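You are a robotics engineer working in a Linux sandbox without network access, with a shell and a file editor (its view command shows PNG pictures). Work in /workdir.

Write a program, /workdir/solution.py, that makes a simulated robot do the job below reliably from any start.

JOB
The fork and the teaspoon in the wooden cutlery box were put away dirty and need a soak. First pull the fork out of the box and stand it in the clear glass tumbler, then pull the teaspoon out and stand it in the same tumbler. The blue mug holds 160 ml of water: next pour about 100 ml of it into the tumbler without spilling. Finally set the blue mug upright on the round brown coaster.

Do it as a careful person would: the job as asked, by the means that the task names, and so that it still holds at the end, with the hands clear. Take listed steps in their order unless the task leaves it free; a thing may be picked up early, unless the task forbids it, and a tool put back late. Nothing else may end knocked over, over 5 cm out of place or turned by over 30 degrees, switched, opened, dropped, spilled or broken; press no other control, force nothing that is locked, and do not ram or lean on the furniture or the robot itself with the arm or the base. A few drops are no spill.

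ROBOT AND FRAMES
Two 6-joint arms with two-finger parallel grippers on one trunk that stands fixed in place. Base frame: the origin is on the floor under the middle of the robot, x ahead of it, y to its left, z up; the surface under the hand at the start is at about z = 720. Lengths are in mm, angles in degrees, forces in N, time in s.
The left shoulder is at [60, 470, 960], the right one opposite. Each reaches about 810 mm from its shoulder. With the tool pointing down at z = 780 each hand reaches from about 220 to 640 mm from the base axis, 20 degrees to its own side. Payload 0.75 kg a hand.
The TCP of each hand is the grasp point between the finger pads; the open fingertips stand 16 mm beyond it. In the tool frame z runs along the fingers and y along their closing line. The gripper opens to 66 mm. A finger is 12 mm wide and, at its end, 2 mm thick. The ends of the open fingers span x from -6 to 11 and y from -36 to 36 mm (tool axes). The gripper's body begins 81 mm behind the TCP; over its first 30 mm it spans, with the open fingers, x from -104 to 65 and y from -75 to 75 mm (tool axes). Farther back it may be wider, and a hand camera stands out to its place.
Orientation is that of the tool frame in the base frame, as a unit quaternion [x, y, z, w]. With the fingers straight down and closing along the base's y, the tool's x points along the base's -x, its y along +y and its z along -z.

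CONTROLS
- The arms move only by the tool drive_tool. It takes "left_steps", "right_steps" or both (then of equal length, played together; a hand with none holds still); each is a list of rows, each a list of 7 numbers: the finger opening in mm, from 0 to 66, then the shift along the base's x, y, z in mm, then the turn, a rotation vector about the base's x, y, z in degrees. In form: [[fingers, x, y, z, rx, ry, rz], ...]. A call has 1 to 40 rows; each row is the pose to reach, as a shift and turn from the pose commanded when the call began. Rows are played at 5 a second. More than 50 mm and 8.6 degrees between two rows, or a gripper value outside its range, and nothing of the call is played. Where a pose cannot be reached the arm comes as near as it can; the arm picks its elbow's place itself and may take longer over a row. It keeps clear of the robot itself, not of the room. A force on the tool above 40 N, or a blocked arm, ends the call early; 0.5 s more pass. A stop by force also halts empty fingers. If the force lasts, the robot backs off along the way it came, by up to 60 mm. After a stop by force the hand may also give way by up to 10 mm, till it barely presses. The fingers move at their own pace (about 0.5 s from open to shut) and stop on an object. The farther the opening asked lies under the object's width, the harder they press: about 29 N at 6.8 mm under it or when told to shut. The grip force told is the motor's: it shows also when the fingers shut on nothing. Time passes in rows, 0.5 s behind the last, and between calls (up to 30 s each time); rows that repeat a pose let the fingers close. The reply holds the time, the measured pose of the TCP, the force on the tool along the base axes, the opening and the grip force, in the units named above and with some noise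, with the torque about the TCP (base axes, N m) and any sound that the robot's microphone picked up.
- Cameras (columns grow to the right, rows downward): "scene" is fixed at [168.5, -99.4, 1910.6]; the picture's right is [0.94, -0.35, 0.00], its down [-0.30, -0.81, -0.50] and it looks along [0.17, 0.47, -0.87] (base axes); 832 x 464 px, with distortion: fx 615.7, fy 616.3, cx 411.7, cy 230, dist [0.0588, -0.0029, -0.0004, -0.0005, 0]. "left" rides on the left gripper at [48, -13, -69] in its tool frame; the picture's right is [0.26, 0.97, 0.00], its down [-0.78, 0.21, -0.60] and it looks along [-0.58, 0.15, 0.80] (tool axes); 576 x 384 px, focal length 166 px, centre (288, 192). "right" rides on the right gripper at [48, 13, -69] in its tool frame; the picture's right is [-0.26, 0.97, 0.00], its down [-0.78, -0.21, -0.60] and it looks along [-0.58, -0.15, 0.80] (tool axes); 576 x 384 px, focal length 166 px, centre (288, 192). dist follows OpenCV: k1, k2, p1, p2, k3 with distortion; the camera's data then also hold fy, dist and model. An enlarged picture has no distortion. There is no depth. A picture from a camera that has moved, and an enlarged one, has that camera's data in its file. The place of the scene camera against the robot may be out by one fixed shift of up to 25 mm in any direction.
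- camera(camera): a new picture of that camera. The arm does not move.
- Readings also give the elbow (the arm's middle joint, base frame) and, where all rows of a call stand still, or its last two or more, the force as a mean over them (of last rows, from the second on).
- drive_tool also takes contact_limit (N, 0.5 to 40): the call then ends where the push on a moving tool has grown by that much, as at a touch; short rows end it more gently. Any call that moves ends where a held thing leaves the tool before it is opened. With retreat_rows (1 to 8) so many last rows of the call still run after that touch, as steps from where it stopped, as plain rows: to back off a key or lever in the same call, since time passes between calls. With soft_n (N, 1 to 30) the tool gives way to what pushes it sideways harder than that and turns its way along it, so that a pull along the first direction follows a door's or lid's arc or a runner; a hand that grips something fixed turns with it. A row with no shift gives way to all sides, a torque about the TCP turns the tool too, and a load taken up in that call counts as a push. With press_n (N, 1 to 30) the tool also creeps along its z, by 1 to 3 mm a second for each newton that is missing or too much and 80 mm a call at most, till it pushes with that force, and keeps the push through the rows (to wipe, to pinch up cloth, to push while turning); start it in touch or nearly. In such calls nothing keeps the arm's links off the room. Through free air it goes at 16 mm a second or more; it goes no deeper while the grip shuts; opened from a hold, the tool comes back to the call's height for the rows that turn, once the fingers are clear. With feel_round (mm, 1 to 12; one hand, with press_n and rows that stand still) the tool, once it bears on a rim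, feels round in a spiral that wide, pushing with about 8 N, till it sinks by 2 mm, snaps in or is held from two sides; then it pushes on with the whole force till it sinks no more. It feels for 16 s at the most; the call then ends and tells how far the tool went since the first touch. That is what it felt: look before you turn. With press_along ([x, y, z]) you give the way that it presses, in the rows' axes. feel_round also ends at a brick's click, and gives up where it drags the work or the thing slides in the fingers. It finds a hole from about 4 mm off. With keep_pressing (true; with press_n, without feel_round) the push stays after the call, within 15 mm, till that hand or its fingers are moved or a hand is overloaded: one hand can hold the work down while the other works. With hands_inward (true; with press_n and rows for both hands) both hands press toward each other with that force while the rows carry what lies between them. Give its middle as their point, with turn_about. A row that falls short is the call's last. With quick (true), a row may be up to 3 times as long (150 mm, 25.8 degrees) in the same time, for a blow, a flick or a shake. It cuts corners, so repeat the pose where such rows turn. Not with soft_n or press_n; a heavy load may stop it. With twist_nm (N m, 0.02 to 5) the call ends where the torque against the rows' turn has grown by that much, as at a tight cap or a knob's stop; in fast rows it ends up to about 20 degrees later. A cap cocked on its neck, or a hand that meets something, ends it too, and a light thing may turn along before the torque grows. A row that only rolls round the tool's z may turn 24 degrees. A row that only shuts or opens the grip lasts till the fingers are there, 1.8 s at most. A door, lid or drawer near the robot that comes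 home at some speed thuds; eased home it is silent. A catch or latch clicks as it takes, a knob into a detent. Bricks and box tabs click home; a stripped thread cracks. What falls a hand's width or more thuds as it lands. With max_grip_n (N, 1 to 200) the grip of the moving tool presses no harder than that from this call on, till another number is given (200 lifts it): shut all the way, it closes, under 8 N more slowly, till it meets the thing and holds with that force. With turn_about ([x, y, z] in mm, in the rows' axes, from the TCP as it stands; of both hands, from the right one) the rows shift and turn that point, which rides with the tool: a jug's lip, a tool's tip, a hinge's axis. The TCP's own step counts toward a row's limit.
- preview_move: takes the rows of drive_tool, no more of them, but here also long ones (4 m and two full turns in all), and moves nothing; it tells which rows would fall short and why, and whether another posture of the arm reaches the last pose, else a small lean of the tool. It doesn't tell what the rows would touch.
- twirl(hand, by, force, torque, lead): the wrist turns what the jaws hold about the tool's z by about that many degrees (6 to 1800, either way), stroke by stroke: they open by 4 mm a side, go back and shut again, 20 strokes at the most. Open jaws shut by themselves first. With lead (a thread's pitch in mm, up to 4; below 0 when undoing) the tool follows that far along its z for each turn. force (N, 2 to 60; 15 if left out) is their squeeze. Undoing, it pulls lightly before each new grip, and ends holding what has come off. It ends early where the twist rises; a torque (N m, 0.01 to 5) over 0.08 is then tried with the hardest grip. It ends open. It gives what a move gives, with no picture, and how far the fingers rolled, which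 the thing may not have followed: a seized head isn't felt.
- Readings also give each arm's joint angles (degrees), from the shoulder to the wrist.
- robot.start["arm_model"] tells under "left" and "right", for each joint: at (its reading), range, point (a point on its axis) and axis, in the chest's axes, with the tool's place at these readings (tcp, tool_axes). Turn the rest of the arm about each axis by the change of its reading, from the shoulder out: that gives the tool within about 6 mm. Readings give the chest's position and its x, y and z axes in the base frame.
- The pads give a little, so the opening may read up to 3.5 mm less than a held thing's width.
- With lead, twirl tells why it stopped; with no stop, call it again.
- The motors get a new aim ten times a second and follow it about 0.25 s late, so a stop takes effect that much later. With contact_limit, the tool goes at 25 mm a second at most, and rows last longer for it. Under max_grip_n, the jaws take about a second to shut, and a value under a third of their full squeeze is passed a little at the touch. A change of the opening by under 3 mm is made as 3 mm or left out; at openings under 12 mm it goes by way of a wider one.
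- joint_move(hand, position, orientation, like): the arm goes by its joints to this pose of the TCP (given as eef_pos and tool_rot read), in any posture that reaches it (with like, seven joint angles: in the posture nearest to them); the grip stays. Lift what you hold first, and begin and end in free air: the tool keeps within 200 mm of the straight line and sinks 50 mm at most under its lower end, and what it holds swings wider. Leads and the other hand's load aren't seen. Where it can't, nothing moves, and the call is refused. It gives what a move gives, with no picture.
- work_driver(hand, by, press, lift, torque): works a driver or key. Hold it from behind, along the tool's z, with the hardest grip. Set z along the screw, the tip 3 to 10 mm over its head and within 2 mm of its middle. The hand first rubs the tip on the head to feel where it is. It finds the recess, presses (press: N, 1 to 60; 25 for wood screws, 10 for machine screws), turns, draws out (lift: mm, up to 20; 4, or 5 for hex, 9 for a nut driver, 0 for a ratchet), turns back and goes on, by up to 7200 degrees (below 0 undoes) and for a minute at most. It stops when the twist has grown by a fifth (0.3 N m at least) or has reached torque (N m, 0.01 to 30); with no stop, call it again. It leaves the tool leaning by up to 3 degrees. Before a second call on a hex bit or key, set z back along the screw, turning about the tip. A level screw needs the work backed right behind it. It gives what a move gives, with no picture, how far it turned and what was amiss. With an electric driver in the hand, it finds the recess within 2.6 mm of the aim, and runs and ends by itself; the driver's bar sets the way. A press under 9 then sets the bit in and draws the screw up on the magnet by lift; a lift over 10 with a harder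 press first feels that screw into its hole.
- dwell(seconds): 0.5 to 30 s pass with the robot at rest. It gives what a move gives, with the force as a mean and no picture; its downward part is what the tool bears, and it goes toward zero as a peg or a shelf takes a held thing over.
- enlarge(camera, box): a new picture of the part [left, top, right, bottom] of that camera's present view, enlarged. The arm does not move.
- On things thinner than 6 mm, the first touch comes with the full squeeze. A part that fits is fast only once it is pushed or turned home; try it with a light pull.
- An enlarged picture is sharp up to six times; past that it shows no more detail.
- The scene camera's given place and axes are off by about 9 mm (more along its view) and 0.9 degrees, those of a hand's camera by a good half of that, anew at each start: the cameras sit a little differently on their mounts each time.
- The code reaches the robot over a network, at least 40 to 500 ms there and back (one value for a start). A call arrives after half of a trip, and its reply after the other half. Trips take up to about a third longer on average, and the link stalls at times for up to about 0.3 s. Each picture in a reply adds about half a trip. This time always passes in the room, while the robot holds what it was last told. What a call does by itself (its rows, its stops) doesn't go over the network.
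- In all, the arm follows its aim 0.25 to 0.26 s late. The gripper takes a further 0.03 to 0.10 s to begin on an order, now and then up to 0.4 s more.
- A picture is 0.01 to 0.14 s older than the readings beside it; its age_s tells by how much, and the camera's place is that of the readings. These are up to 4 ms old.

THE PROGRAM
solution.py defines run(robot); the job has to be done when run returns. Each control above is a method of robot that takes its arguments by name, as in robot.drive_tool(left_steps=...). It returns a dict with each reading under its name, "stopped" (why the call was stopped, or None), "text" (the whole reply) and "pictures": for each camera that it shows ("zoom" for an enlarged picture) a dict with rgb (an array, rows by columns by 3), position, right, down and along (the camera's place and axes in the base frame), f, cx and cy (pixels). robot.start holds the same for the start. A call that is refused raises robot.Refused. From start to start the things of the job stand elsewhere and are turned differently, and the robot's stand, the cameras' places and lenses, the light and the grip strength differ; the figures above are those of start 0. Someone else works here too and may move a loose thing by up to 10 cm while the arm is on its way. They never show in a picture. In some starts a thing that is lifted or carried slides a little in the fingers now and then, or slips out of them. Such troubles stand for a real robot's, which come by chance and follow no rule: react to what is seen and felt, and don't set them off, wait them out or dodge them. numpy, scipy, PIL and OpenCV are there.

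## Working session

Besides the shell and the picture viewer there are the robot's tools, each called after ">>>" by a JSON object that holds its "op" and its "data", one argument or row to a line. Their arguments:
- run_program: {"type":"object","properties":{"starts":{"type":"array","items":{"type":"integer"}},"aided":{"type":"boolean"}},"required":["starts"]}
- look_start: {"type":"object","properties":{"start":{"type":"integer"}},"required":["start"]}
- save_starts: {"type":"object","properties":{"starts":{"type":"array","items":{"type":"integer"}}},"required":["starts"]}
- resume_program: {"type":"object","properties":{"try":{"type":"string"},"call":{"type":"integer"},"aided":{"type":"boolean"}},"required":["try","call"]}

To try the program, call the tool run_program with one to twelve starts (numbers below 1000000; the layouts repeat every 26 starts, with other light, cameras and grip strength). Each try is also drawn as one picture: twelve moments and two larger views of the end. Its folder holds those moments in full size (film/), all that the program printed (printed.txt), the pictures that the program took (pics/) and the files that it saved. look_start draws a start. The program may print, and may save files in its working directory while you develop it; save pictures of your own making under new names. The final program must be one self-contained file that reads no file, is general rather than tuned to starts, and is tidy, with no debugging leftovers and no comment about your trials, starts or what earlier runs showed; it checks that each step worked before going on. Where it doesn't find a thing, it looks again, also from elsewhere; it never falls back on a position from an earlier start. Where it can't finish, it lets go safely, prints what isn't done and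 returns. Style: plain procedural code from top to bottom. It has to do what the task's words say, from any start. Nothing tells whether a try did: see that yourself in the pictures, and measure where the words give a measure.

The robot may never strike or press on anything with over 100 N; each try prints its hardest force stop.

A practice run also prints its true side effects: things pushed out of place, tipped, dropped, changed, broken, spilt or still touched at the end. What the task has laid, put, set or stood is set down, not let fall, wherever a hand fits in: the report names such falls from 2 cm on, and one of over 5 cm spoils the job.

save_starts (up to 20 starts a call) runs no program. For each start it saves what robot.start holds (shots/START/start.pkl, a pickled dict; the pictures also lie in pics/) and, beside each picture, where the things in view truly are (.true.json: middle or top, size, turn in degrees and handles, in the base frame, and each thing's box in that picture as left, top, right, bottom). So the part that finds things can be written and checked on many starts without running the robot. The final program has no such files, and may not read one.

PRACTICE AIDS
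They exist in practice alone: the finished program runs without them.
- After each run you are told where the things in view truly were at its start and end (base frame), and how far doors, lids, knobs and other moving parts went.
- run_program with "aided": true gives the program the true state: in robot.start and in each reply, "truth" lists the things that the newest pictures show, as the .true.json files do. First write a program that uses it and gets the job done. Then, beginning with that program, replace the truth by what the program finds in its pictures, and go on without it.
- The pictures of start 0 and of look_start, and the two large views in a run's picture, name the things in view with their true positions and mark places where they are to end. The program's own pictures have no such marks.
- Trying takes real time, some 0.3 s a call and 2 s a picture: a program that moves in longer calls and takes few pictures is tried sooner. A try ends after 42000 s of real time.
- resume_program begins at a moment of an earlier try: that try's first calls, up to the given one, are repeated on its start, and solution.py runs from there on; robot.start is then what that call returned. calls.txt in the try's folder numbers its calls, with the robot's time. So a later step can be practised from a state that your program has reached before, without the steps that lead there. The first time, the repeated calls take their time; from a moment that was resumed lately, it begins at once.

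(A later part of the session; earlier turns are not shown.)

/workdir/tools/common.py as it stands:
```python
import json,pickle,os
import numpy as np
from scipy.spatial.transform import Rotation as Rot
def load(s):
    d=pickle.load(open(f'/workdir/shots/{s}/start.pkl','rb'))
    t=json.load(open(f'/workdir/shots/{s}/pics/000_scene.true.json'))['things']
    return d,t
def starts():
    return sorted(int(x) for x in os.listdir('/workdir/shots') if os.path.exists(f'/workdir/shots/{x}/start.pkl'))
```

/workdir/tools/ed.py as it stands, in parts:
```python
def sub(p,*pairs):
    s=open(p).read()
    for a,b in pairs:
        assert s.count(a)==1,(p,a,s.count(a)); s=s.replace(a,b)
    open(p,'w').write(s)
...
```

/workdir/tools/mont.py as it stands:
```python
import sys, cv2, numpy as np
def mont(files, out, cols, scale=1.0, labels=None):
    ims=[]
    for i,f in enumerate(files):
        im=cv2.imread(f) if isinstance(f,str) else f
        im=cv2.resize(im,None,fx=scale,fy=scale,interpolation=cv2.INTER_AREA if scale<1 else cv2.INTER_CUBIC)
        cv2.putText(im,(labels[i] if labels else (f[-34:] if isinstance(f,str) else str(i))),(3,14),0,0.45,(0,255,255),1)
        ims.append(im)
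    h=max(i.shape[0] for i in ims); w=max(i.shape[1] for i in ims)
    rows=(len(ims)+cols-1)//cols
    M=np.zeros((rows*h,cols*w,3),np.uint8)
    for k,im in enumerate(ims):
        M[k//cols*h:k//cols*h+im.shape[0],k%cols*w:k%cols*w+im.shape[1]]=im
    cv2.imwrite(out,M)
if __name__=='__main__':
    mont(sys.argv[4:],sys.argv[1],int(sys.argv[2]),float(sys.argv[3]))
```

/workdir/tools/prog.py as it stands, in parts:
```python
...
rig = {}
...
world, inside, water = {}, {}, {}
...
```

```bash
cd /workdir && cat src/f_job.py; cat v/dev.py; cat v/t6.py; cat tools/build.py tools/ed.py tools/look2.py
```

```text
def approach(name, planner):
    """Measure a thing, go to the start of the path planned to it, and look once more.

    Returns the path, corrected by that last look, and what else the planner chose.
    """
    for attempt in range(3):
        was = place(world[name])
        locate(name, near=planner()[0][0])
        moved = size(place(world[name]) - was) > 14
        if moved and name == "tumbler" and "tumbler" in inside.values():
            sight_in_tumbler([piece for piece in inside if inside[piece] == "tumbler"])
        (path, choice), planned = planner(), place(world[name])
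        travel(path[0])
        if still_there(name) or (attempt and not moved):
            return shifted(path, place(world[name]) - planned), choice
    raise Trouble("the %s does not stay in its place" % name)


# ---------------------------------------------------------------- the fork and the teaspoon

ABOVE_BOX = {"fork": 4, "teaspoon": 6}


def sight_in_box(name):
    """Fit the part of a piece that stands out of the box."""
    guess = world[name]
    frame = np.concatenate([spine(name)[6:, :3] + [x, 0, z] for x in (-30, 30) for z in (-20, 20)])
    pic = close_view(placed(guess, frame))
    T, score = fit([pic], in_view(cutlery_outline(name, ABOVE_BOX[name]), undo(tool()) @ guess), guess,
                   [2.5, 2, 2, 1.5, 2, 2.5])
    note("piece", name, T, score, pic, guess)
    return T, score


def sight_in_hand():
    """Fit the held piece in the fingers, where they don't hide it. Returns whether it was seen."""
    name, guess = rig["held"], undo(rig["hold"])
    points = spine(name)[:, :3]
    pic = close_view(placed(tool() @ guess, np.concatenate([points - [35, 15, 0], points + [35, 15, 0]])))
    T, score = fit([pic], in_view(cutlery_outline(name), guess), guess, [2, 1, 2.5, 4, 2.5, 2], True)
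    note("held", name, T, score, pic, guess)
    if score > 0.5:
        rig["hold"] = undo(T)
    return score > 0.5


def sight_in_tumbler(names):
    """Look into the tumbler from two places and record how these pieces lean in it. Returns those that don't."""
    pics, used = [], []
    for _ in range(2):
        used.append(vantage("tumbler", world["tumbler"], used, slant=10, margin=60))
        travel(used[-1])
        if measure("tumbler", world["tumbler"]) is None:
            locate("tumbler")
        pics.append(close_view(surround("tumbler", shifted(world["tumbler"], 55 * Z), 58)))
    toward, roll, lean, aside = grid(np.arange(0, 360, 3), [0, 40, 140, 180, -140, -40], [28, 34, 40], [-16, -8, 0, 8, 16])
    foot = np.c_[np.sqrt(37**2 - aside**2) - 78 * np.tan(np.radians(lean)), aside, 0 * aside + TUMBLER_FLOOR + 2]
    missing = []
    for name in names:
        T, score = find_piece(pics, name, leaning(name, toward, roll, lean, foot))
        if score > 0.3:
            world[name], inside[name] = T, "tumbler"
        else:
            missing.append(name)
    return missing


def take_piece(name):
    grip(CUTLERY_OPENING)
    path, hold = approach("box", lambda: plan_piece(name))
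    note("grasp", name, joints_for(path[3]), "steep", np.degrees(np.arcsin(np.hypot(hold[1, 2], hold[2, 2]))).round())
    T, score = sight_in_box(name)
    if score < 0.35:
        raise Trouble("the %s is not where it was" % name)
    path = shifted(path, place(T) - place(world[name]))
    slide(path[3], 40, 1.5)
    grip(20, 0)
    del world[name], inside[name]
    rig.update(held=name, hold=hold)
    play(joints_for(path[4:]), 60, 20)
    note("lifted", reading("grip_width"), reading("finger_force"))
    sight_in_hand()


def stand_piece(name):
    """Take a piece, stand it in the tumbler and see that it stays there."""
    if not rig["held"]:
        take_piece(name)
    path, way = approach("tumbler", plan_stand)
    pieces = path @ undo(rig["hold"])
    sight_in_hand()
    foot = spine(name)[0, :3]
    path = shifted(path, placed(pieces, foot) - placed(path @ undo(rig["hold"]), foot))
    note("stand", name, divmod(way, len(STAND_ROLLS[name])), joints_for(path[-1]))
    play(joints_for(path[:-1]), 50, 20)
    slide(path[-1], 35, 2.5)
    note("snap", "down", world["tumbler"], "tumbler")
    world[name] = tool() @ undo(rig["hold"])
    rig.update(held=None, hold=None)
    grip(14, 24, 36)
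    slide(tool() @ pose([0, 0, -60]), 50)
    grip(OPEN)
    if sight_in_tumbler([piece for piece in PROFILES if piece == name or inside.get(piece) == "tumbler"]):
        raise Trouble("the %s does not stand in the tumbler" % name)


# ---------------------------------------------------------------- the mug

WANTED = 100.0
# A brisk pour as shares of its swing, five a second, and the degrees it goes beyond the tilt that a slow pour needs.
# A slow trickle would leave the lip as scattered drops.
SWING = np.array([0.06, 0.19, 0.38, 0.57, 0.76, 0.91, 0.97, 1, 1, 0.94, 0.75, 0.5, 0.25, 0.06, 0, 0])
OVERSWING = 3.8


def volume(level, tilt):
    """Millilitres in the tilted mug under a surface that meets its axis at this height."""
    x = np.linspace(-1, 1, 101) * MUG_BORE
    depth = np.maximum(np.asarray(level)[..., None] - MUG_FLOOR + np.multiply.outer(np.tan(np.radians(tilt)), x), 0)
    return (2 * np.sqrt(MUG_BORE**2 - x**2) * depth).sum(-1) * (x[1] - x[0]) / 1000


def tilt_keeping(millilitres):
    tilts = np.arange(85.0, 0, -1)
    return np.interp(millilitres, volume(MUG_HEIGHT - MUG_BORE * np.tan(np.radians(tilts)), tilts), tilts)


def tilt_of(T):
    return np.degrees(np.arccos(min(T[2, 2], 1)))


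def water_line(pic, mug):
    """The height at the mug's axis of the plane in which the wall turns cooler in colour, and how clear that step is."""
    viewer, up = place(undo(mug) @ eye(pic, rig["errors"])), mug[2, :3]
    wall, levels = ring(MUG_BORE, 0, count=121)[:, 0], np.arange(8, 80, 0.25)
    points = wall + (levels[:, None] - wall @ up / up[2])[..., None] * Z
    mouth = points + (viewer - points) * (MUG_HEIGHT - points[..., 2:]) / (viewer[2] - points[..., 2:])
    seen = (size(mouth[..., :2]) < MUG_BORE - 1) & (np.abs(points[..., 2] - 51) < 41)
    seen &= unhidden(placed(undo(true_pose(pic["joints"], rig["errors"])) @ mug, points), finger_balls(rig["opening"]))
    warmth = sample(tones(pic), project(pic, placed(mug, points)))[..., 1]
    step = cv2.filter2D(warmth, -1, np.sign(np.arange(-10.0, 11))[:, None] / 10)
    seen = cv2.erode(seen.astype(np.uint8), np.ones((21, 1)))
    clear = (np.clip(step, -0.1, 0.1) * seen).sum(1) / np.maximum(seen.sum(1), 15)
    return levels[clear.argmax()], clear.max()


def water_in(pic, mug):
    level, clear = water_line(pic, mug)
    note("water", level, "%.3f tilt %.1f ml %.0f" % (clear, tilt_of(mug), volume(level, tilt_of(mug))))
    return float(volume(level, tilt_of(mug))) if clear > 0.012 else None


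def sight_mug_in_hand():
    """Fit the mug, which can swing about the pinch, in the fingers. Returns the millilitres seen in it, or None."""
    guess, pinch = undo(rig["hold"]), place(rig["hold"] @ pose([4, 0, 6]))
    pic = close_view(placed(tool() @ guess, np.concatenate([ring(52, 95)[:, 0], ring(36, 8)[:, 0]])))
    T, score = fit([marked_blue(pic)], in_view(mug_outline, guess), guess, [1, 3, 3, 7, 5, 3], True,
                   tries=12000, blur=5.0, pivot=pose(pinch, spin(Z, bearing(pinch))))
    note("held", "mug", T, score, pic, guess)
    if score < 0.45:
        raise Trouble("the mug is not seen in the fingers")
    rig.update(hold=undo(T), middle=placed(T, 42 * Z))
    return water_in(pic, tool() @ T)


def take_mug():
    grip(44)
    path, hold = approach("mug", plan_mug)
    note("grasp", "mug", joints_for(path[2]), "slant %.0f around %.0f" % (np.degrees(np.arcsin(hold[2, 0])), bearing(place(hold))))
    slide(path[2], 35, 1.2)
    grip(34, 26, 20, 15, 0)
    rig.update(held="mug", hold=undo(world.pop("mug")) @ tool())
    sight_mug_in_hand()
    play(joints()[None], 10, 4, weight=1.0)
    slide(path[3], 25)
    sight_mug_in_hand()


def pour():
    """Take the mug and pour the wanted amount in a brisk swing, with another if the water line tells of too little."""
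    if "full" not in water:
        full = water_in(locate("mug", near=plan_mug()[0][0]), world["mug"])
        water.update(full=full or 160.0, poured=0.0)
    if not rig["held"]:
        take_mug()
    heading = HEADINGS[approach("tumbler", plan_pour)[1]]

    def tilted(tilts):
        return joints_for(pour_poses(rig["hold"], heading, np.array(tilts)) @ rig["hold"])

    sight_mug_in_hand()
    play(tilted(np.linspace(HIGH_TILT, READY_TILT, 6)), 45, 10)
    note("pour", heading, tilted([READY_TILT, 75]).round().tolist())
    for _ in range(3):
        if water["poured"] > WANTED - 14:
            break
        before = sight_mug_in_hand()
        still_there("tumbler")
        play(tilted([READY_TILT]), 20, 8)
        peak = tilt_keeping(water["full"] - WANTED) + OVERSWING + bool(water["poured"]) * (WANTED - water["poured"]) / 8
        steps = np.vstack([joints(), tilted(READY_TILT + SWING * (peak - READY_TILT))])
        perform(steps, np.ones(len(steps)))
        after = sight_mug_in_hand()
        water["poured"] = water["poured"] + before - after if before and after else WANTED
        note("poured", peak, water)
        note("snap", "poured", world["tumbler"], "tumbler")
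    play(tilted(np.linspace(READY_TILT, HIGH_TILT, 6)), 45, 10)


def release_mug(path):
    """Lower the mug along a path till what is under it bears it, open the fingers and draw them out."""
    slide(shifted(path[2], 12 * Z), 40, 2)
    slide(shifted(path[2], -1 * Z), 12)
    play(joints()[None], 10, 4, weight=0.0)
    note("snap", "set", world["coaster"], "coaster")
    world["mug"] = upright(path[2] @ undo(rig["hold"]), 0)
    rig.update(held=None, hold=None)
    grip(14, 22, 30)
    slide(tool() @ pose([0, 0, -55]), 40)
    grip(OPEN)


def set_mug_down():
    """Set the mug on the coaster and see that it stands in its middle."""
    if not rig["held"]:
        take_mug()
    mugs = approach("coaster", plan_setting)[0] @ undo(rig["hold"])
    sight_mug_in_hand()
    release_mug(mugs @ rig["hold"])
    water_in(locate("mug"), world["mug"])
    off = size((place(world["mug"]) - place(world["coaster"]))[:2])
    note("off", off)
    if off > 16:
        raise Trouble("the mug does not stand in the middle of the coaster")


# ---------------------------------------------------------------- the job

def run(robot):
    rig.update(robot=robot, readings=robot.start)
    chart_table()
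    stand_piece("fork")
    stand_piece("teaspoon")
    pour()
    set_mug_down()
    sight_in_tumbler(PROFILES)
    park()
N=[0]
def keep(pic,tag,**kw):
    N[0]+=1; d={k:v for k,v in pic.items() if isinstance(k,str) and k not in('tones','edges')}
    pickle.dump(dict(d,rig={k:v for k,v in rig.items() if k not in('robot','readings')},world=dict(world),**kw),open('%02d_%s.pkl'%(N[0],tag.replace(' ','_')),'wb')); return pic
LOG=open('log.txt','w')
def say(*a): print(*a,file=LOG,flush=True)
def note(kind,*a):
    head='%3d c%d t%d %s'%(N[0]+1,rig['robot'].n,rig['readings']['time_s'],kind)
    if kind in('measure','piece','held'):
        name,T,sc,pic,guess=a; keep(pic,kind+'_'+name,T=T,guess=guess,name=name,kind=kind,score=sc); d=undo(guess)@T
        say(head,name,'%.2f'%sc,place(T),'moved',place(d),turn_vector(axes(d)),rig['errors'][1:7] if name=='box' else '')
    elif kind=='hand':
        say(head,np.round(a[0],2).tolist()); [keep(p,'survey') for p in a[1]]
    elif kind=='pic': keep(a[1],a[0]); say(head,a[0])
    elif kind=='likely': say(head,a[0],place(a[1]),'%.2f'%a[2])
    elif kind=='snap':
        tag,T,name=a
        if SNAP: keep(wide_view(),tag,T=T,name=name,kind='snap'); keep(rig['robot'].enlarge(camera='scene',box=scene_box(place(T)+(0 if name in PROFILES else 90)*Z))['pictures']['zoom'],'scene')
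        say(head,tag,place(tool()),'w',reading('grip_width'))
    else: say(head,*a)
SNAP=True
def scene_box(p,half=70):
    pic=rig['robot'].start['pictures']['scene']; u,v=pixels(pic,placed(undo(camera_pose(pic)),p))
    u=np.clip(u,half*1.5,832-half*1.5); v=np.clip(v,half,464-half)
    return [int(u-half*1.5),int(v-half),int(u+half*1.5),int(v+half)]
_follow=follow
def follow(path,*a,**k):
    st=_follow(path,*a,**k)
    if st: say('     c%d follow'%rig['robot'].n,st and 'STOP' or '','err',path[-1]-joints(),'lever',levers(joints()).round(),'F',np.array(reading('force')).round(),'q',joints().round(),'w',reading('grip_width'),reading('finger_force'))
    return st
_run=run
def run(robot):
    import time; t=time.process_time()
    r=Rec(robot); r.say=say; r.held=lambda:rig.get('held')
    try: _run(r)
    except Exception as e:
        import traceback; say(traceback.format_exc()); print('FAILED',repr(e))
    finally: say('cpu %.0f'%(time.process_time()-t))
import sys,time; sys.path.insert(0,'tools')
from dbg import *
def setup(s):
    W=layout(s); take_hand('left' if s==0 else 'right'); world.clear()
    if s==24: W['kettle']=(378,-316,0)
    P=lambda n,yaw=0:pose([*W[n][:2],720],spin(Z,yaw))
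    f=P('fork',W['teaspoon'][2]+91); world['box']=world['wall']=f@pose([24,-23,0]); world['table']=pose([0,0,720])
    for n in('tumbler','coaster','kettle'):
        if n in W: world[n]=P(n)
    if 'coffee jar' in W: world['jar']=P('coffee jar')
    world['mug']=P('mug',W['mug'][2])
    for n in PROFILES: world[n]=world['box']@pose(IN_BOX[n]); inside[n]='box'
    world["arm's base"] = shifted(world['table'], shoulder() * [1, 1, 0])
def cr(path,op,ign,load=None,lign=(),laden=0):
    q=joints_for(path); c=gap(arm_balls(path,op),ign).min()
    if load is not None: c=min(c,gap(carried(path,load),lign).min())
    return '%2.0f/%2.0f'%(min(c,99),np.minimum(q-LOWEST-laden*LADEN,HIGHEST-q).min())
if __name__=='__main__':
  for s in map(int,sys.argv[1:]) if sys.argv[1:] else range(26):
    if s in(13,23): continue
    setup(s); t=time.time(); out='%2d'%s
    try:
      for n in PROFILES:
        wi,hold=plan_piece(n); out+=' | %s g%s v%.1f'%(n[:4],cr(wi,42,[n]),unhidden(placed(undo(hold), spine(n)[:, :3]), finger_balls(3)).mean()); world.pop(n); inside.pop(n)
        sm,paths=stand_merits(n,hold[None]); j=sm.argmax(); R=STAND_ROLLS[n]
        out+=' s%s lean%4d/%4d'%(cr(paths[0,j],36,[n]),j//len(R)*15,R[j%len(R)])
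        world[n]=leaning(n,j//len(R)*15,180*(abs(R[j%len(R)])>90),40,[-29,0,13])
      hold=mug_plans()[0][1]; pm,pp=pour_merits(hold[None]); sm,sp=setting_merits(hold[None]); load=carried(undo(hold),balls_of('mug'))
      out+=' | mug g%s sl%3.0f pour %s hd%4d set %s'%(cr(taking_paths(hold),44,['mug'],laden=1),np.degrees(np.arccos(-hold[2,2])),cr(pp[0,pm.argmax()],4,['mug'],load,['mug','tumbler'],1),HEADINGS[pm.argmax()],cr(sp[0,sm.argmax(),:3],4,['mug'],load,['mug','coaster','table'],1))
      print(out,joints_for(pp[0,pm.argmax(),-1]).round(),'%.1fs'%(time.time()-t))
    except Trouble as e: print(out,e)
"build.py [extra.py] -> prog.py (all src parts) and a dev solution.py that records a tape"
import glob,sys
src=''.join(open(f).read() for f in sorted(glob.glob('/workdir/src/[a-z]_*.py')))
open('/workdir/tools/prog.py','w').write(src)
if len(sys.argv)>1 and sys.argv[1]=='final': open('/workdir/solution.py','w').write(src)
elif len(sys.argv)>1:
    open('/workdir/solution.py','w').write(src+'\n\nimport sys,pickle; sys.path.insert(0,"/workdir/tools")\nfrom rec import *\nfrom lay import things\n'+open(sys.argv[1]).read())
def sub(p,*pairs):
    s=open(p).read()
    for a,b in pairs:
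        assert s.count(a)==1,(p,a,s.count(a)); s=s.replace(a,b)
    open(p,'w').write(s)
def cut(p,a,b,new):
    s=open(p).read(); i=s.index(a); j=s.index(b,i) if b else len(s); open(p,'w').write(s[:i]+new+s[j:])
"look2.py cols scale dir:n,n-m dir:n ... : like look.py over several runs"
import sys; sys.path.insert(0,'/workdir/tools')
from dbg import *
def one(d,n):
    f=glob.glob('/workdir/runs/%s/%02d_*.pkl'%(d,n))[0]; p=L(f); k=p.get('kind'); im=bgr(p)
    if k=='measure': im=draw(p,p['T'],OUTLINES[p['name']])
    elif k in('piece','held') and p['name'] in PROFILES: im=draw(p,p['T'],cutlery_outline(p['name']),k=='held')
    elif k=='held': im=draw(p,p['T'],mug_outline,True)
    if im.shape[1]>600: im=cv2.resize(im,(576,int(576*im.shape[0]/im.shape[1])),interpolation=cv2.INTER_AREA)
    return im,d.split('start')[1]+':'+f.split('/')[-1][:-4]+(' %.2f'%p['score'] if 'score' in p else '')
if __name__=='__main__':
    out=[one(a.split(':')[0].replace('_','_start'),k) for a in sys.argv[3:] for r in a.split(':')[1].split(',') for k in range(int(r.split('-')[0]),int(r.split('-')[-1])+1)]
    show([o[0] for o in out],int(sys.argv[1]),float(sys.argv[2]),[o[1] for o in out])
```

```bash
cd /workdir && cat tools/dbg.py tools/rec.py tools/lay.py; ls runs/024_start3 | head -8; nproc; df -h /workdir | tail -1; du -sh runs
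```

```text
import sys,pickle,glob
sys.path.insert(0,'/workdir/tools')
from prog import *
import prog
from mont import mont
from rec import tape,Play
from lay import layout
np.set_printoptions(precision=1,suppress=True,linewidth=200)
def L(f):
    pic=pickle.load(open(f,'rb'))
    if 'rig' in pic: rig.update(pic['rig'])
    if 'world' in pic: world.clear(); world.update(pic['world'])
    if len(rig.get('doubt',[]))==13: d=np.eye(19); d[6:,6:]=rig['doubt']; rig['doubt']=d
    return pic
def bgr(pic,gamma=0.7): return (255*(pic['rgb'][:,:,::-1]/255.)**gamma).astype(np.uint8).copy()
def draw(pic,T,outline,in_hand=False,im=None,col=(0,255,0),k=1):
    if im is None:
        im=bgr(pic); im=cv2.resize(im,None,fx=k,fy=k,interpolation=cv2.INTER_CUBIC)
    if callable(outline): outline=outline(place(undo(T)@eye(pic,rig['errors'],in_hand)))
    for a,b in (project(pic,placed(T,outline),in_hand)+.5)*k-.5:
        m=(a+b)/2; a=m+(a-m)*0.35; b=m+(b-m)*.35
        if np.abs(m).max()<5000: cv2.line(im,tuple((a*16).astype(int)),tuple((b*16).astype(int)),col,1,cv2.LINE_AA,4)
    return im
def show(ims,cols=3,scale=1,labels=None): mont(ims,'/workdir/v/a.png',cols,scale,labels)
"dev wrapper: records every call and reply; replays them offline"
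import pickle, types, numpy as np, time
np.set_printoptions(precision=1,suppress=True,linewidth=200)
def notes(r): return [l for l in r.get('text','').split('\n') if l and not l.startswith(('left_','right_','chest','time','left joints','right joints','picture','Picture'))]
class Rec:
    def __init__(s,robot):
        s.robot=robot; s.start=robot.start; s.Refused=robot.Refused; s.f=open('tape.pkl','wb'); pickle.dump(robot.start,s.f); s.n=0; s.seen={}; [s.seen.setdefault(x['name'],[]).append(np.array(x['centre'])) for x in robot.start.get('truth',[])]
    def __getattr__(s,name):
        def call(**kw):
            try: r=getattr(s.robot,name)(**kw)
            except s.Refused as e:
                pickle.dump((name,kw,str(e)),s.f); s.f.flush(); raise
            s.n+=1; pickle.dump((name,kw,{k:v for k,v in r.items() if k!='pictures'}),s.f); s.f.flush()
            for x in r.get('truth',[]):
                c=np.array(x['centre']); olds=s.seen.setdefault(x['name'],[]); i=np.argmin([np.linalg.norm(o-c) for o in olds]) if olds else -1
                if i<0 or (x['name'] in('mug','lid') and np.linalg.norm(olds[i]-c)>125 and len(olds)<(2 if x['name']=='mug' else 3)): olds.append(c)
                elif np.linalg.norm(olds[i]-c)>4:
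                    if x['name']!=s.held(): s.say('   TRUTH c%d'%s.n,x['name'],olds[i],'->',c,x.get('yaw'))
                    olds[i]=c
            if name=='drive_tool' and notes(r): print('   [%d t=%.0f]'%(s.n,r['time_s']),notes(r))
            return r
        return call
def tape(d):
    f=open(d+'/tape.pkl','rb'); out=[]
    while True:
        try: out.append(pickle.load(f))
        except Exception: return out
class Play:
    class Refused(Exception): pass
    def __init__(s,d):
        s.t=tape(d); s.start=s.t[0]; s.n=0
    def __getattr__(s,name):
        def call(**kw):
            s.n+=1; n,k,r=s.t[s.n]
            if n!=name: raise SystemExit('diverged at %d: %s vs %s'%(s.n,name,n))
            if isinstance(r,str): raise s.Refused(r)
            return r
        return call
import sys; sys.path.insert(0,'/workdir/tools')
from common import *
def layout(s):
    t=json.load(open(f'/workdir/shots/{s}/pics/000_scene.true.json'))['things']
    for c in('left','right'):
        t+=[x for x in json.load(open(f'/workdir/shots/{s}/pics/000_{c}.true.json'))['things'] if not any(x['name']==y['name'] and x['centre']==y['centre'] for y in t)]
    return things(t)
def things(t):
    L={}
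    for x in sorted(t,key=lambda x:-x['centre'][1]):
        n=x['name']; c=np.array(x['centre'][:2])
        if n=='mug':
            if 'mug' in L: L['white']=L['mug']
            d=np.array([np.cos(np.radians(x['yaw'])),np.sin(np.radians(x['yaw']))]); L['mug']=(*(c-19*d),x['yaw'])
        elif n=='kettle lid': d=c-x['pivot'][:2]; L['kettle']=(*c,np.degrees(np.arctan2(-d[1],-d[0])))
        elif n not in('lid','kettle','sugar bowl lid'): L[n]=(*c,x.get('yaw',0))
    return L
if __name__=='__main__':
    d,t=load(7); print(set(x['name'] for s in starts() for x in load(s)[1]))
    for s in range(26):
        if s in(13,23): continue
        L=layout(s); print(s,' '.join('%s(%d,%d%s)'%(k[:4],*L[k][:2],',%d'%L[k][2] if k in('mug','kettle','white') else '') for k in('fork','tumbler','mug','coaster','kettle','coffee jar','white','sugar bowl','water bottle') if k in L))
01_survey.pkl
02_survey.pkl
03_survey.pkl
04_survey.pkl
05_survey.pkl
06_survey.pkl
07_survey.pkl
08_measure_box.pkl
2
/dev/vda        252G  2.3G   79G   3% /
747M	runs
```

```bash
cd /workdir && python3 - <<'E'
import sys; sys.path.insert(0,'tools')
from ed import *
sub('v/t6.py',("world.clear()\n","world.clear(); inside.clear()\n    rig['lens']=pickle.load(open('/workdir/runs/024_start%d/01_survey.pkl'%(0 if s==0 else 3),'rb'))['lens']\n"))
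E
python3 tools/build.py v/dev.py && timeout 560 python3 v/t6.py 0 1 2 3 5 8 11 24
```

```text
 0 | fork g37/15 v0.9 s34/23 lean 330/   0 | teas g15/18 v0.8 s25/26 lean 105/ 135 | mug g55/20 sl  0 pour 28/17 hd  50 set 55/17 [   8.   29.  120.  -43.  103. -111.] 3.3s
 1 | fork g33/ 4 v0.4 s35/18 lean  60/   0 | teas g11/ 5 v0.1 s30/19 lean 210/  70 | mug g37/ 5 sl 38 pour 11/24 hd 110 set 46/ 7 [ 83.  33. 113. -65.  96.  66.] 1.9s
 2 | fork g37/23 v0.9 s55/40 lean  75/   0 | teas g15/16 v0.1 s25/22 lean 225/ 135 | mug g39/15 sl  0 pour 22/18 hd 160 set 55/22 [ 74.  19. 147. -83.  81.  75.] 2.6s
 3 | fork g34/10 v0.1 s32/21 lean 240/ 150 | teas g17/ 8 v0.1 s20/25 lean 330/  70 | mug g42/11 sl 38 pour 15/20 hd 210 set 42/11 [ 83.  35. 110. -84.  84.  49.] 2.4s
 5 | fork g34/12 v0.5 s21/32 lean 120/   0 | teas g11/10 v0.1 s15/28 lean  75/ 135 | mug g21/11 sl 38 pour 26/11 hd 150 set 35/ 8 [  77.   28.  125. -106.   74.   70.] 1.4s
 8 | fork g34/12 v0.5 s55/16 lean 225/   0 | teas g13/15 v0.4 s21/25 lean 345/ 180 | mug g41/24 sl 26 pour 18/18 hd 330 set 43/17 [ 19.  48.  81.  73.  96. 135.] 1.7s
11 | fork g37/30 v0.9 s55/41 lean  90/   0 | teas g15/21 v0.8 s21/14 lean 270/  70 | mug g54/19 sl  0 pour  9/30 hd 160 set 37/30 [ 90.  24. 133. -68.  88.  68.] 2.8s
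24 | fork g34/14 v0.1 s24/25 lean 255/ 180 | teas g17/ 8 v0.1 s17/20 lean 210/ 180 | mug g19/ 3 sl 38 pour 34/ 9 hd 210 set 37/ 5 [ 74.  37. 105. -91.  79.  46.] 1.4s
```

>>> {"op": "run_program", "data": {
  "starts": [0,1,2,5,8,11],
  "aided": true
}}

```text
start 0: the program ran to its end; ended at 301 s after 174 calls; force stops 0; side effects: mug is still touched; picture: runs/029_start0/film.png
truly, at the start (base frame, mm): fork middle [621.0, 496.0, 804.0], turned 96.0 degrees; tumbler middle [307.0, 390.0, 766.0], turned -58.0 degrees; teaspoon middle [669.0, 487.0, 784.0], turned -86.0 degrees; mug middle [272.0, 622.0, 767.0], turned 57.0 degrees; coaster middle [447.0, 511.0, 723.0], turned 102.0 degrees; kettle lid middle [416.0, 215.0, 935.0], turned to -0.0 degrees (shut 0.0, open 82.0); silver pickup picture middle [454.0, -413.0, 720.0], its own corners [[326.0, -317.0, 720.0], [327.0, -512.0, 720.0], [582.0, -510.0, 720.0], [581.0, -315.0, 720.0]], 100% lying open; purple brochure page middle [475.0, -423.0, 720.0], its own corners [[336.0, -530.0, 720.0], [625.0, -516.0, 720.0], [615.0, -316.0, 720.0], [326.0, -331.0, 721.0]], 100% lying open; black pickup picture middle [487.0, -427.0, 721.0], its own corners [[349.0, -546.0, 720.0], [644.0, -518.0, 720.0], [625.0, -309.0, 720.0], [329.0, -337.0, 721.0]], 100% lying open; lid middle [448.0, 777.0, 873.0], turned -75.0 degrees; kettle middle [394.0, 200.0, 835.0], turned -145.0 degrees; large picture frame middle [475.0, -737.0, 727.0], turned 98.0 degrees; grey frame glass middle [475.0, -737.0, 727.0], turned 98.0 degrees; spotted backing board middle [475.0, -737.0, 724.0], turned 98.0 degrees
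truly, at the end (base frame, mm): fork middle [338.0, 388.0, 809.0], turned -15.0 degrees; tumbler middle [307.0, 391.0, 766.0], turned -58.0 degrees; teaspoon middle [297.0, 402.0, 789.0], turned -76.0 degrees; mug middle [398.0, 537.0, 941.0], turned -68.0 degrees; coaster middle [447.0, 511.0, 723.0], turned 102.0 degrees; lid middle [448.0, 777.0, 873.0], turned -75.0 degrees; kettle lid middle [416.0, 215.0, 935.0], turned to -0.0 degrees (shut 0.0, open 82.0); coffee jar middle [448.0, 777.0, 801.0], turned -75.0 degrees; cutlery box middle [644.0, 475.0, 767.0], turned -85.0 degrees; kettle middle [394.0, 200.0, 835.0], turned -145.0 degrees; sugar bowl lid middle [596.0, 751.0, 796.0], turned -65.0 degrees; sugar bowl middle [596.0, 751.0, 752.0], turned -65.0 degrees; kettle base middle [418.0, 217.0, 730.0], turned -85.0 degrees; lid middle [464.0, 920.0, 930.0], turned -85.0 degrees; kettle switch middle [332.0, 156.0, 757.0], turned to -0.0 degrees (shut 0.0, open 14.0); mug middle [288.0, 875.0, 767.0], turned -85.0 degrees
truly, parts that move: kettle lid turns from 0 (shut) to 82 (open) degrees: -0 at the start, -0 to -0 on the way, -0 at the end; kettle switch turns from 0 (shut) to 14 (open) degrees: -0 at the start, -0 to -0 on the way, -0 at the end
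FAILED Trouble('there is no free way for the arm')

start 1: the program ran to its end; ended at 262 s after 147 calls; force stops 0; side effects: mug is still touched; picture: runs/029_start1/film.png
truly, at the start (base frame, mm): fork middle [577.0, -63.0, 804.0], turned 90.0 degrees; tumbler middle [265.0, -172.0, 766.0], turned 53.0 degrees; teaspoon middle [624.0, -77.0, 784.0], turned -92.0 degrees; mug middle [295.0, 115.0, 767.0], turned -154.0 degrees; coaster middle [451.0, -13.0, 723.0], turned -137.0 degrees; lid middle [432.0, 234.0, 873.0], turned -80.0 degrees; kettle lid middle [346.0, -415.0, 935.0], turned to -0.0 degrees (shut 0.0, open 82.0); coffee jar middle [432.0, 234.0, 801.0], turned -80.0 degrees; kettle middle [322.0, -428.0, 835.0], turned -150.0 degrees; sugar bowl lid middle [577.0, 193.0, 796.0], turned -70.0 degrees; cutlery box middle [600.0, -87.0, 767.0], turned -90.0 degrees; kettle base middle [348.0, -413.0, 730.0], turned -90.0 degrees; sugar bowl middle [577.0, 193.0, 752.0], turned -70.0 degrees; water bottle middle [462.0, 374.0, 826.0], turned -90.0 degrees; mug middle [282.0, 346.0, 767.0], turned -90.0 degrees; lid middle [587.0, 353.0, 827.0], turned -85.0 degrees
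truly, at the end (base frame, mm): fork middle [264.0, -142.0, 809.0], turned 96.0 degrees; tumbler middle [265.0, -172.0, 766.0], turned 53.0 degrees; teaspoon middle [282.0, -173.0, 789.0], turned -142.0 degrees; mug middle [295.0, 110.0, 769.0], turned -147.0 degrees; coaster middle [451.0, -13.0, 723.0], turned -137.0 degrees; coffee jar middle [432.0, 234.0, 801.0], turned -80.0 degrees; lid middle [432.0, 234.0, 873.0], turned -80.0 degrees; sugar bowl lid middle [577.0, 193.0, 796.0], turned -70.0 degrees; sugar bowl middle [577.0, 193.0, 752.0], turned -70.0 degrees; mug middle [282.0, 346.0, 767.0], turned -90.0 degrees; water bottle middle [462.0, 374.0, 826.0], turned -90.0 degrees; cutlery box middle [598.0, -83.0, 767.0], turned -91.0 degrees; lid middle [587.0, 353.0, 827.0], turned -85.0 degrees; tea tin middle [587.0, 353.0, 776.0], turned -85.0 degrees
truly, parts that move: kettle lid turns from 0 (shut) to 82 (open) degrees: -0 at the start, -0 to -0 on the way, -0 at the end; kettle switch turns from 0 (shut) to 14 (open) degrees: -0 at the start, -0 to -0 on the way, -0 at the end
FAILED Trouble('the mug is not seen in the fingers')

start 2: the program ran to its end; ended at 446 s after 203 calls; force stops 0; side effects: none; picture: runs/029_start2/film.png
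truly, at the start (base frame, mm): fork middle [588.0, -307.0, 804.0], turned 85.0 degrees; tumbler middle [276.0, -310.0, 766.0], turned 177.0 degrees; teaspoon middle [634.0, -325.0, 784.0], turned -97.0 degrees; mug middle [330.0, -91.0, 767.0], turned -180.0 degrees; coaster middle [459.0, -224.0, 723.0], turned -176.0 degrees; kettle lid middle [339.0, -493.0, 935.0], turned to -0.0 degrees (shut 0.0, open 82.0); lid middle [470.0, 2.0, 873.0], turned -85.0 degrees; lid middle [513.0, 138.0, 930.0], turned -95.0 degrees; coffee jar middle [470.0, 2.0, 801.0], turned -85.0 degrees; mug middle [331.0, 127.0, 767.0], turned -95.0 degrees; kettle middle [315.0, -504.0, 835.0], turned -155.0 degrees; water bottle middle [513.0, 138.0, 826.0], turned -95.0 degrees; kettle base middle [342.0, -491.0, 730.0], turned -95.0 degrees; sugar bowl lid middle [611.0, -52.0, 796.0], turned -75.0 degrees; lid middle [636.0, 107.0, 827.0], turned -90.0 degrees; sugar bowl middle [611.0, -52.0, 752.0], turned -75.0 degrees
truly, at the end (base frame, mm): fork middle [272.0, -280.0, 809.0], turned 90.0 degrees; tumbler middle [276.0, -310.0, 766.0], turned 177.0 degrees; teaspoon middle [274.0, -324.0, 788.0], turned 50.0 degrees; mug middle [477.0, -222.0, 773.0], turned -4.0 degrees; coaster middle [459.0, -224.0, 723.0], turned -176.0 degrees; kettle lid middle [339.0, -493.0, 935.0], turned to -0.0 degrees (shut 0.0, open 82.0); kettle middle [315.0, -504.0, 835.0], turned -155.0 degrees; kettle base middle [342.0, -491.0, 730.0], turned -95.0 degrees; lid middle [513.0, 138.0, 930.0], turned -95.0 degrees
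truly, parts that move: kettle lid turns from 0 (shut) to 82 (open) degrees: -0 at the start, -0 to -0 on the way, -0 at the end; kettle switch turns from 0 (shut) to 14 (open) degrees: -0 at the start, -0 to -0 on the way, -0 at the end

start 5: the program ran to its end; ended at 187 s after 89 calls; force stops 0; side effects: none; picture: runs/029_start5/film.png
truly, at the start (base frame, mm): fork middle [602.0, -111.0, 804.0], turned 96.0 degrees; tumbler middle [303.0, -107.0, 766.0], turned -179.0 degrees; teaspoon middle [651.0, -120.0, 784.0], turned -86.0 degrees; mug middle [258.0, 127.0, 767.0], turned -164.0 degrees; coaster middle [413.0, -36.0, 723.0], turned 107.0 degrees; kettle lid middle [396.0, -364.0, 935.0], turned to -0.0 degrees (shut 0.0, open 82.0); lid middle [427.0, 169.0, 873.0], turned -74.0 degrees; coffee jar middle [427.0, 169.0, 801.0], turned -74.0 degrees; lid middle [443.0, 311.0, 930.0], turned -84.0 degrees; kettle middle [374.0, -379.0, 835.0], turned -144.0 degrees; mug middle [267.0, 265.0, 767.0], turned -84.0 degrees; water bottle middle [443.0, 311.0, 826.0], turned -84.0 degrees; kettle base middle [399.0, -362.0, 730.0], turned -84.0 degrees; kettle switch middle [313.0, -424.0, 757.0], turned to -0.0 degrees (shut 0.0, open 14.0); sugar bowl lid middle [576.0, 144.0, 796.0], turned -64.0 degrees; cutlery box middle [628.0, -133.0, 767.0], turned -84.0 degrees
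truly, at the end (base frame, mm): fork middle [276.0, -93.0, 809.0], turned 143.0 degrees; tumbler middle [302.0, -108.0, 766.0], turned -179.0 degrees; teaspoon middle [649.0, -117.0, 784.0], turned -89.0 degrees; mug middle [258.0, 127.0, 767.0], turned -164.0 degrees; coaster middle [413.0, -36.0, 723.0], turned 107.0 degrees; lid middle [443.0, 311.0, 930.0], turned -84.0 degrees; kettle lid middle [396.0, -364.0, 935.0], turned to -0.0 degrees (shut 0.0, open 82.0); lid middle [427.0, 169.0, 873.0], turned -74.0 degrees; kettle middle [374.0, -379.0, 835.0], turned -144.0 degrees; coffee jar middle [427.0, 169.0, 801.0], turned -74.0 degrees; water bottle middle [443.0, 311.0, 826.0], turned -84.0 degrees; mug middle [267.0, 265.0, 767.0], turned -84.0 degrees; kettle base middle [399.0, -362.0, 730.0], turned -84.0 degrees; cutlery box middle [625.0, -128.0, 767.0], turned -87.0 degrees; kettle switch middle [313.0, -424.0, 757.0], turned to -0.0 degrees (shut 0.0, open 14.0); lid middle [570.0, 304.0, 827.0], turned -79.0 degrees
truly, parts that move: kettle lid turns from 0 (shut) to 82 (open) degrees: -0 at the start, -0 to -0 on the way, -0 at the end; kettle switch turns from 0 (shut) to 14 (open) degrees: -0 at the start, -0 to -0 on the way, -0 at the end
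FAILED Trouble('there is no way to take the mug, pour and set it down')

start 8: the program ran to its end; ended at 259 s after 140 calls; force stops 0; side effects: mug is still touched; picture: runs/029_start8/film.png
truly, at the start (base frame, mm): fork middle [572.0, -134.0, 804.0], turned 85.0 degrees; tumbler middle [451.0, -161.0, 766.0], turned 78.0 degrees; teaspoon middle [617.0, -152.0, 784.0], turned -97.0 degrees; mug middle [276.0, -6.0, 767.0], turned -66.0 degrees; coaster middle [429.0, -10.0, 723.0], turned 136.0 degrees; lid middle [454.0, 174.0, 873.0], turned -85.0 degrees; kettle lid middle [311.0, -450.0, 935.0], turned to -0.0 degrees (shut 0.0, open 82.0); coffee jar middle [454.0, 174.0, 801.0], turned -85.0 degrees; lid middle [496.0, 311.0, 930.0], turned -95.0 degrees; sugar bowl lid middle [594.0, 121.0, 796.0], turned -75.0 degrees; water bottle middle [496.0, 311.0, 826.0], turned -95.0 degrees; mug middle [315.0, 300.0, 767.0], turned -95.0 degrees; sugar bowl middle [594.0, 121.0, 752.0], turned -75.0 degrees; kettle middle [287.0, -462.0, 835.0], turned -154.0 degrees; lid middle [619.0, 280.0, 827.0], turned -90.0 degrees; cutlery box middle [592.0, -160.0, 767.0], turned -95.0 degrees
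truly, at the end (base frame, mm): fork middle [460.0, -190.0, 809.0], turned -81.0 degrees; tumbler middle [451.0, -160.0, 766.0], turned 78.0 degrees; teaspoon middle [458.0, -145.0, 789.0], turned -153.0 degrees; mug middle [282.0, -18.0, 770.0], turned -58.0 degrees; coaster middle [429.0, -10.0, 723.0], turned 136.0 degrees; coffee jar middle [454.0, 174.0, 801.0], turned -85.0 degrees; lid middle [454.0, 174.0, 873.0], turned -85.0 degrees; lid middle [496.0, 311.0, 930.0], turned -95.0 degrees; mug middle [315.0, 300.0, 767.0], turned -95.0 degrees; cutlery box middle [591.0, -160.0, 767.0], turned -96.0 degrees; sugar bowl lid middle [594.0, 121.0, 796.0], turned -75.0 degrees; sugar bowl middle [594.0, 121.0, 752.0], turned -75.0 degrees; water bottle middle [496.0, 311.0, 826.0], turned -95.0 degrees; kettle base middle [314.0, -446.0, 730.0], turned -95.0 degrees; kettle middle [287.0, -462.0, 835.0], turned -154.0 degrees
truly, parts that move: kettle lid turns from 0 (shut) to 82 (open) degrees: -0 at the start, -0 to -0 on the way, -0 at the end; kettle switch turns from 0 (shut) to 14 (open) degrees: -0 at the start, -0 to -0 on the way, -0 at the end
FAILED Trouble('the mug is not seen in the fingers')

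start 11: the program ran to its end; ended at 488 s after 208 calls; force stops 0; side effects: none; picture: runs/029_start11/film.png
truly, at the start (base frame, mm): fork middle [525.0, -279.0, 804.0], turned 84.0 degrees; tumbler middle [216.0, -238.0, 766.0], turned 104.0 degrees; teaspoon middle [570.0, -297.0, 784.0], turned -98.0 degrees; mug middle [252.0, -29.0, 767.0], turned -125.0 degrees; coaster middle [406.0, -230.0, 723.0], turned 82.0 degrees; kettle base middle [277.0, -446.0, 730.0], turned -96.0 degrees; mug middle [275.0, 159.0, 767.0], turned -96.0 degrees; kettle switch middle [527.0, -550.0, 784.0], turned to -0.0 degrees (shut 0.0, open 14.0); kettle middle [495.0, -651.0, 806.0], turned 64.0 degrees; kettle lid middle [478.0, -728.0, 874.0], turned to -0.0 degrees (shut 0.0, open 82.0); lid middle [457.0, 167.0, 930.0], turned -96.0 degrees; water bottle middle [457.0, 167.0, 826.0], turned -96.0 degrees; cutlery box middle [545.0, -305.0, 767.0], turned -96.0 degrees
truly, at the end (base frame, mm): fork middle [206.0, -212.0, 809.0], turned 104.0 degrees; tumbler middle [217.0, -240.0, 766.0], turned 104.0 degrees; teaspoon middle [223.0, -227.0, 788.0], turned -87.0 degrees; mug middle [415.0, -214.0, 773.0], turned 58.0 degrees; coaster middle [406.0, -230.0, 723.0], turned 82.0 degrees; lid middle [457.0, 167.0, 930.0], turned -96.0 degrees; kettle base middle [277.0, -446.0, 730.0], turned -96.0 degrees; kettle lid middle [478.0, -728.0, 874.0], turned to -0.0 degrees (shut 0.0, open 82.0); kettle switch middle [527.0, -550.0, 784.0], turned to -0.0 degrees (shut 0.0, open 14.0); kettle middle [495.0, -651.0, 806.0], turned 64.0 degrees
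truly, parts that move: kettle switch turns from 0 (shut) to 14 (open) degrees: -0 at the start, -0 to -0 on the way, -0 at the end; kettle lid turns from 0 (shut) to 82 (open) degrees: -0 at the start, -0 to -0 on the way, -0 at the end
   [168 t=383] ["right hand out of reach, approached as far as the arm can: row 7 (row 7: the arm would meet the robot's body; short by 5.0 mm and 5.0 degrees)"]
```

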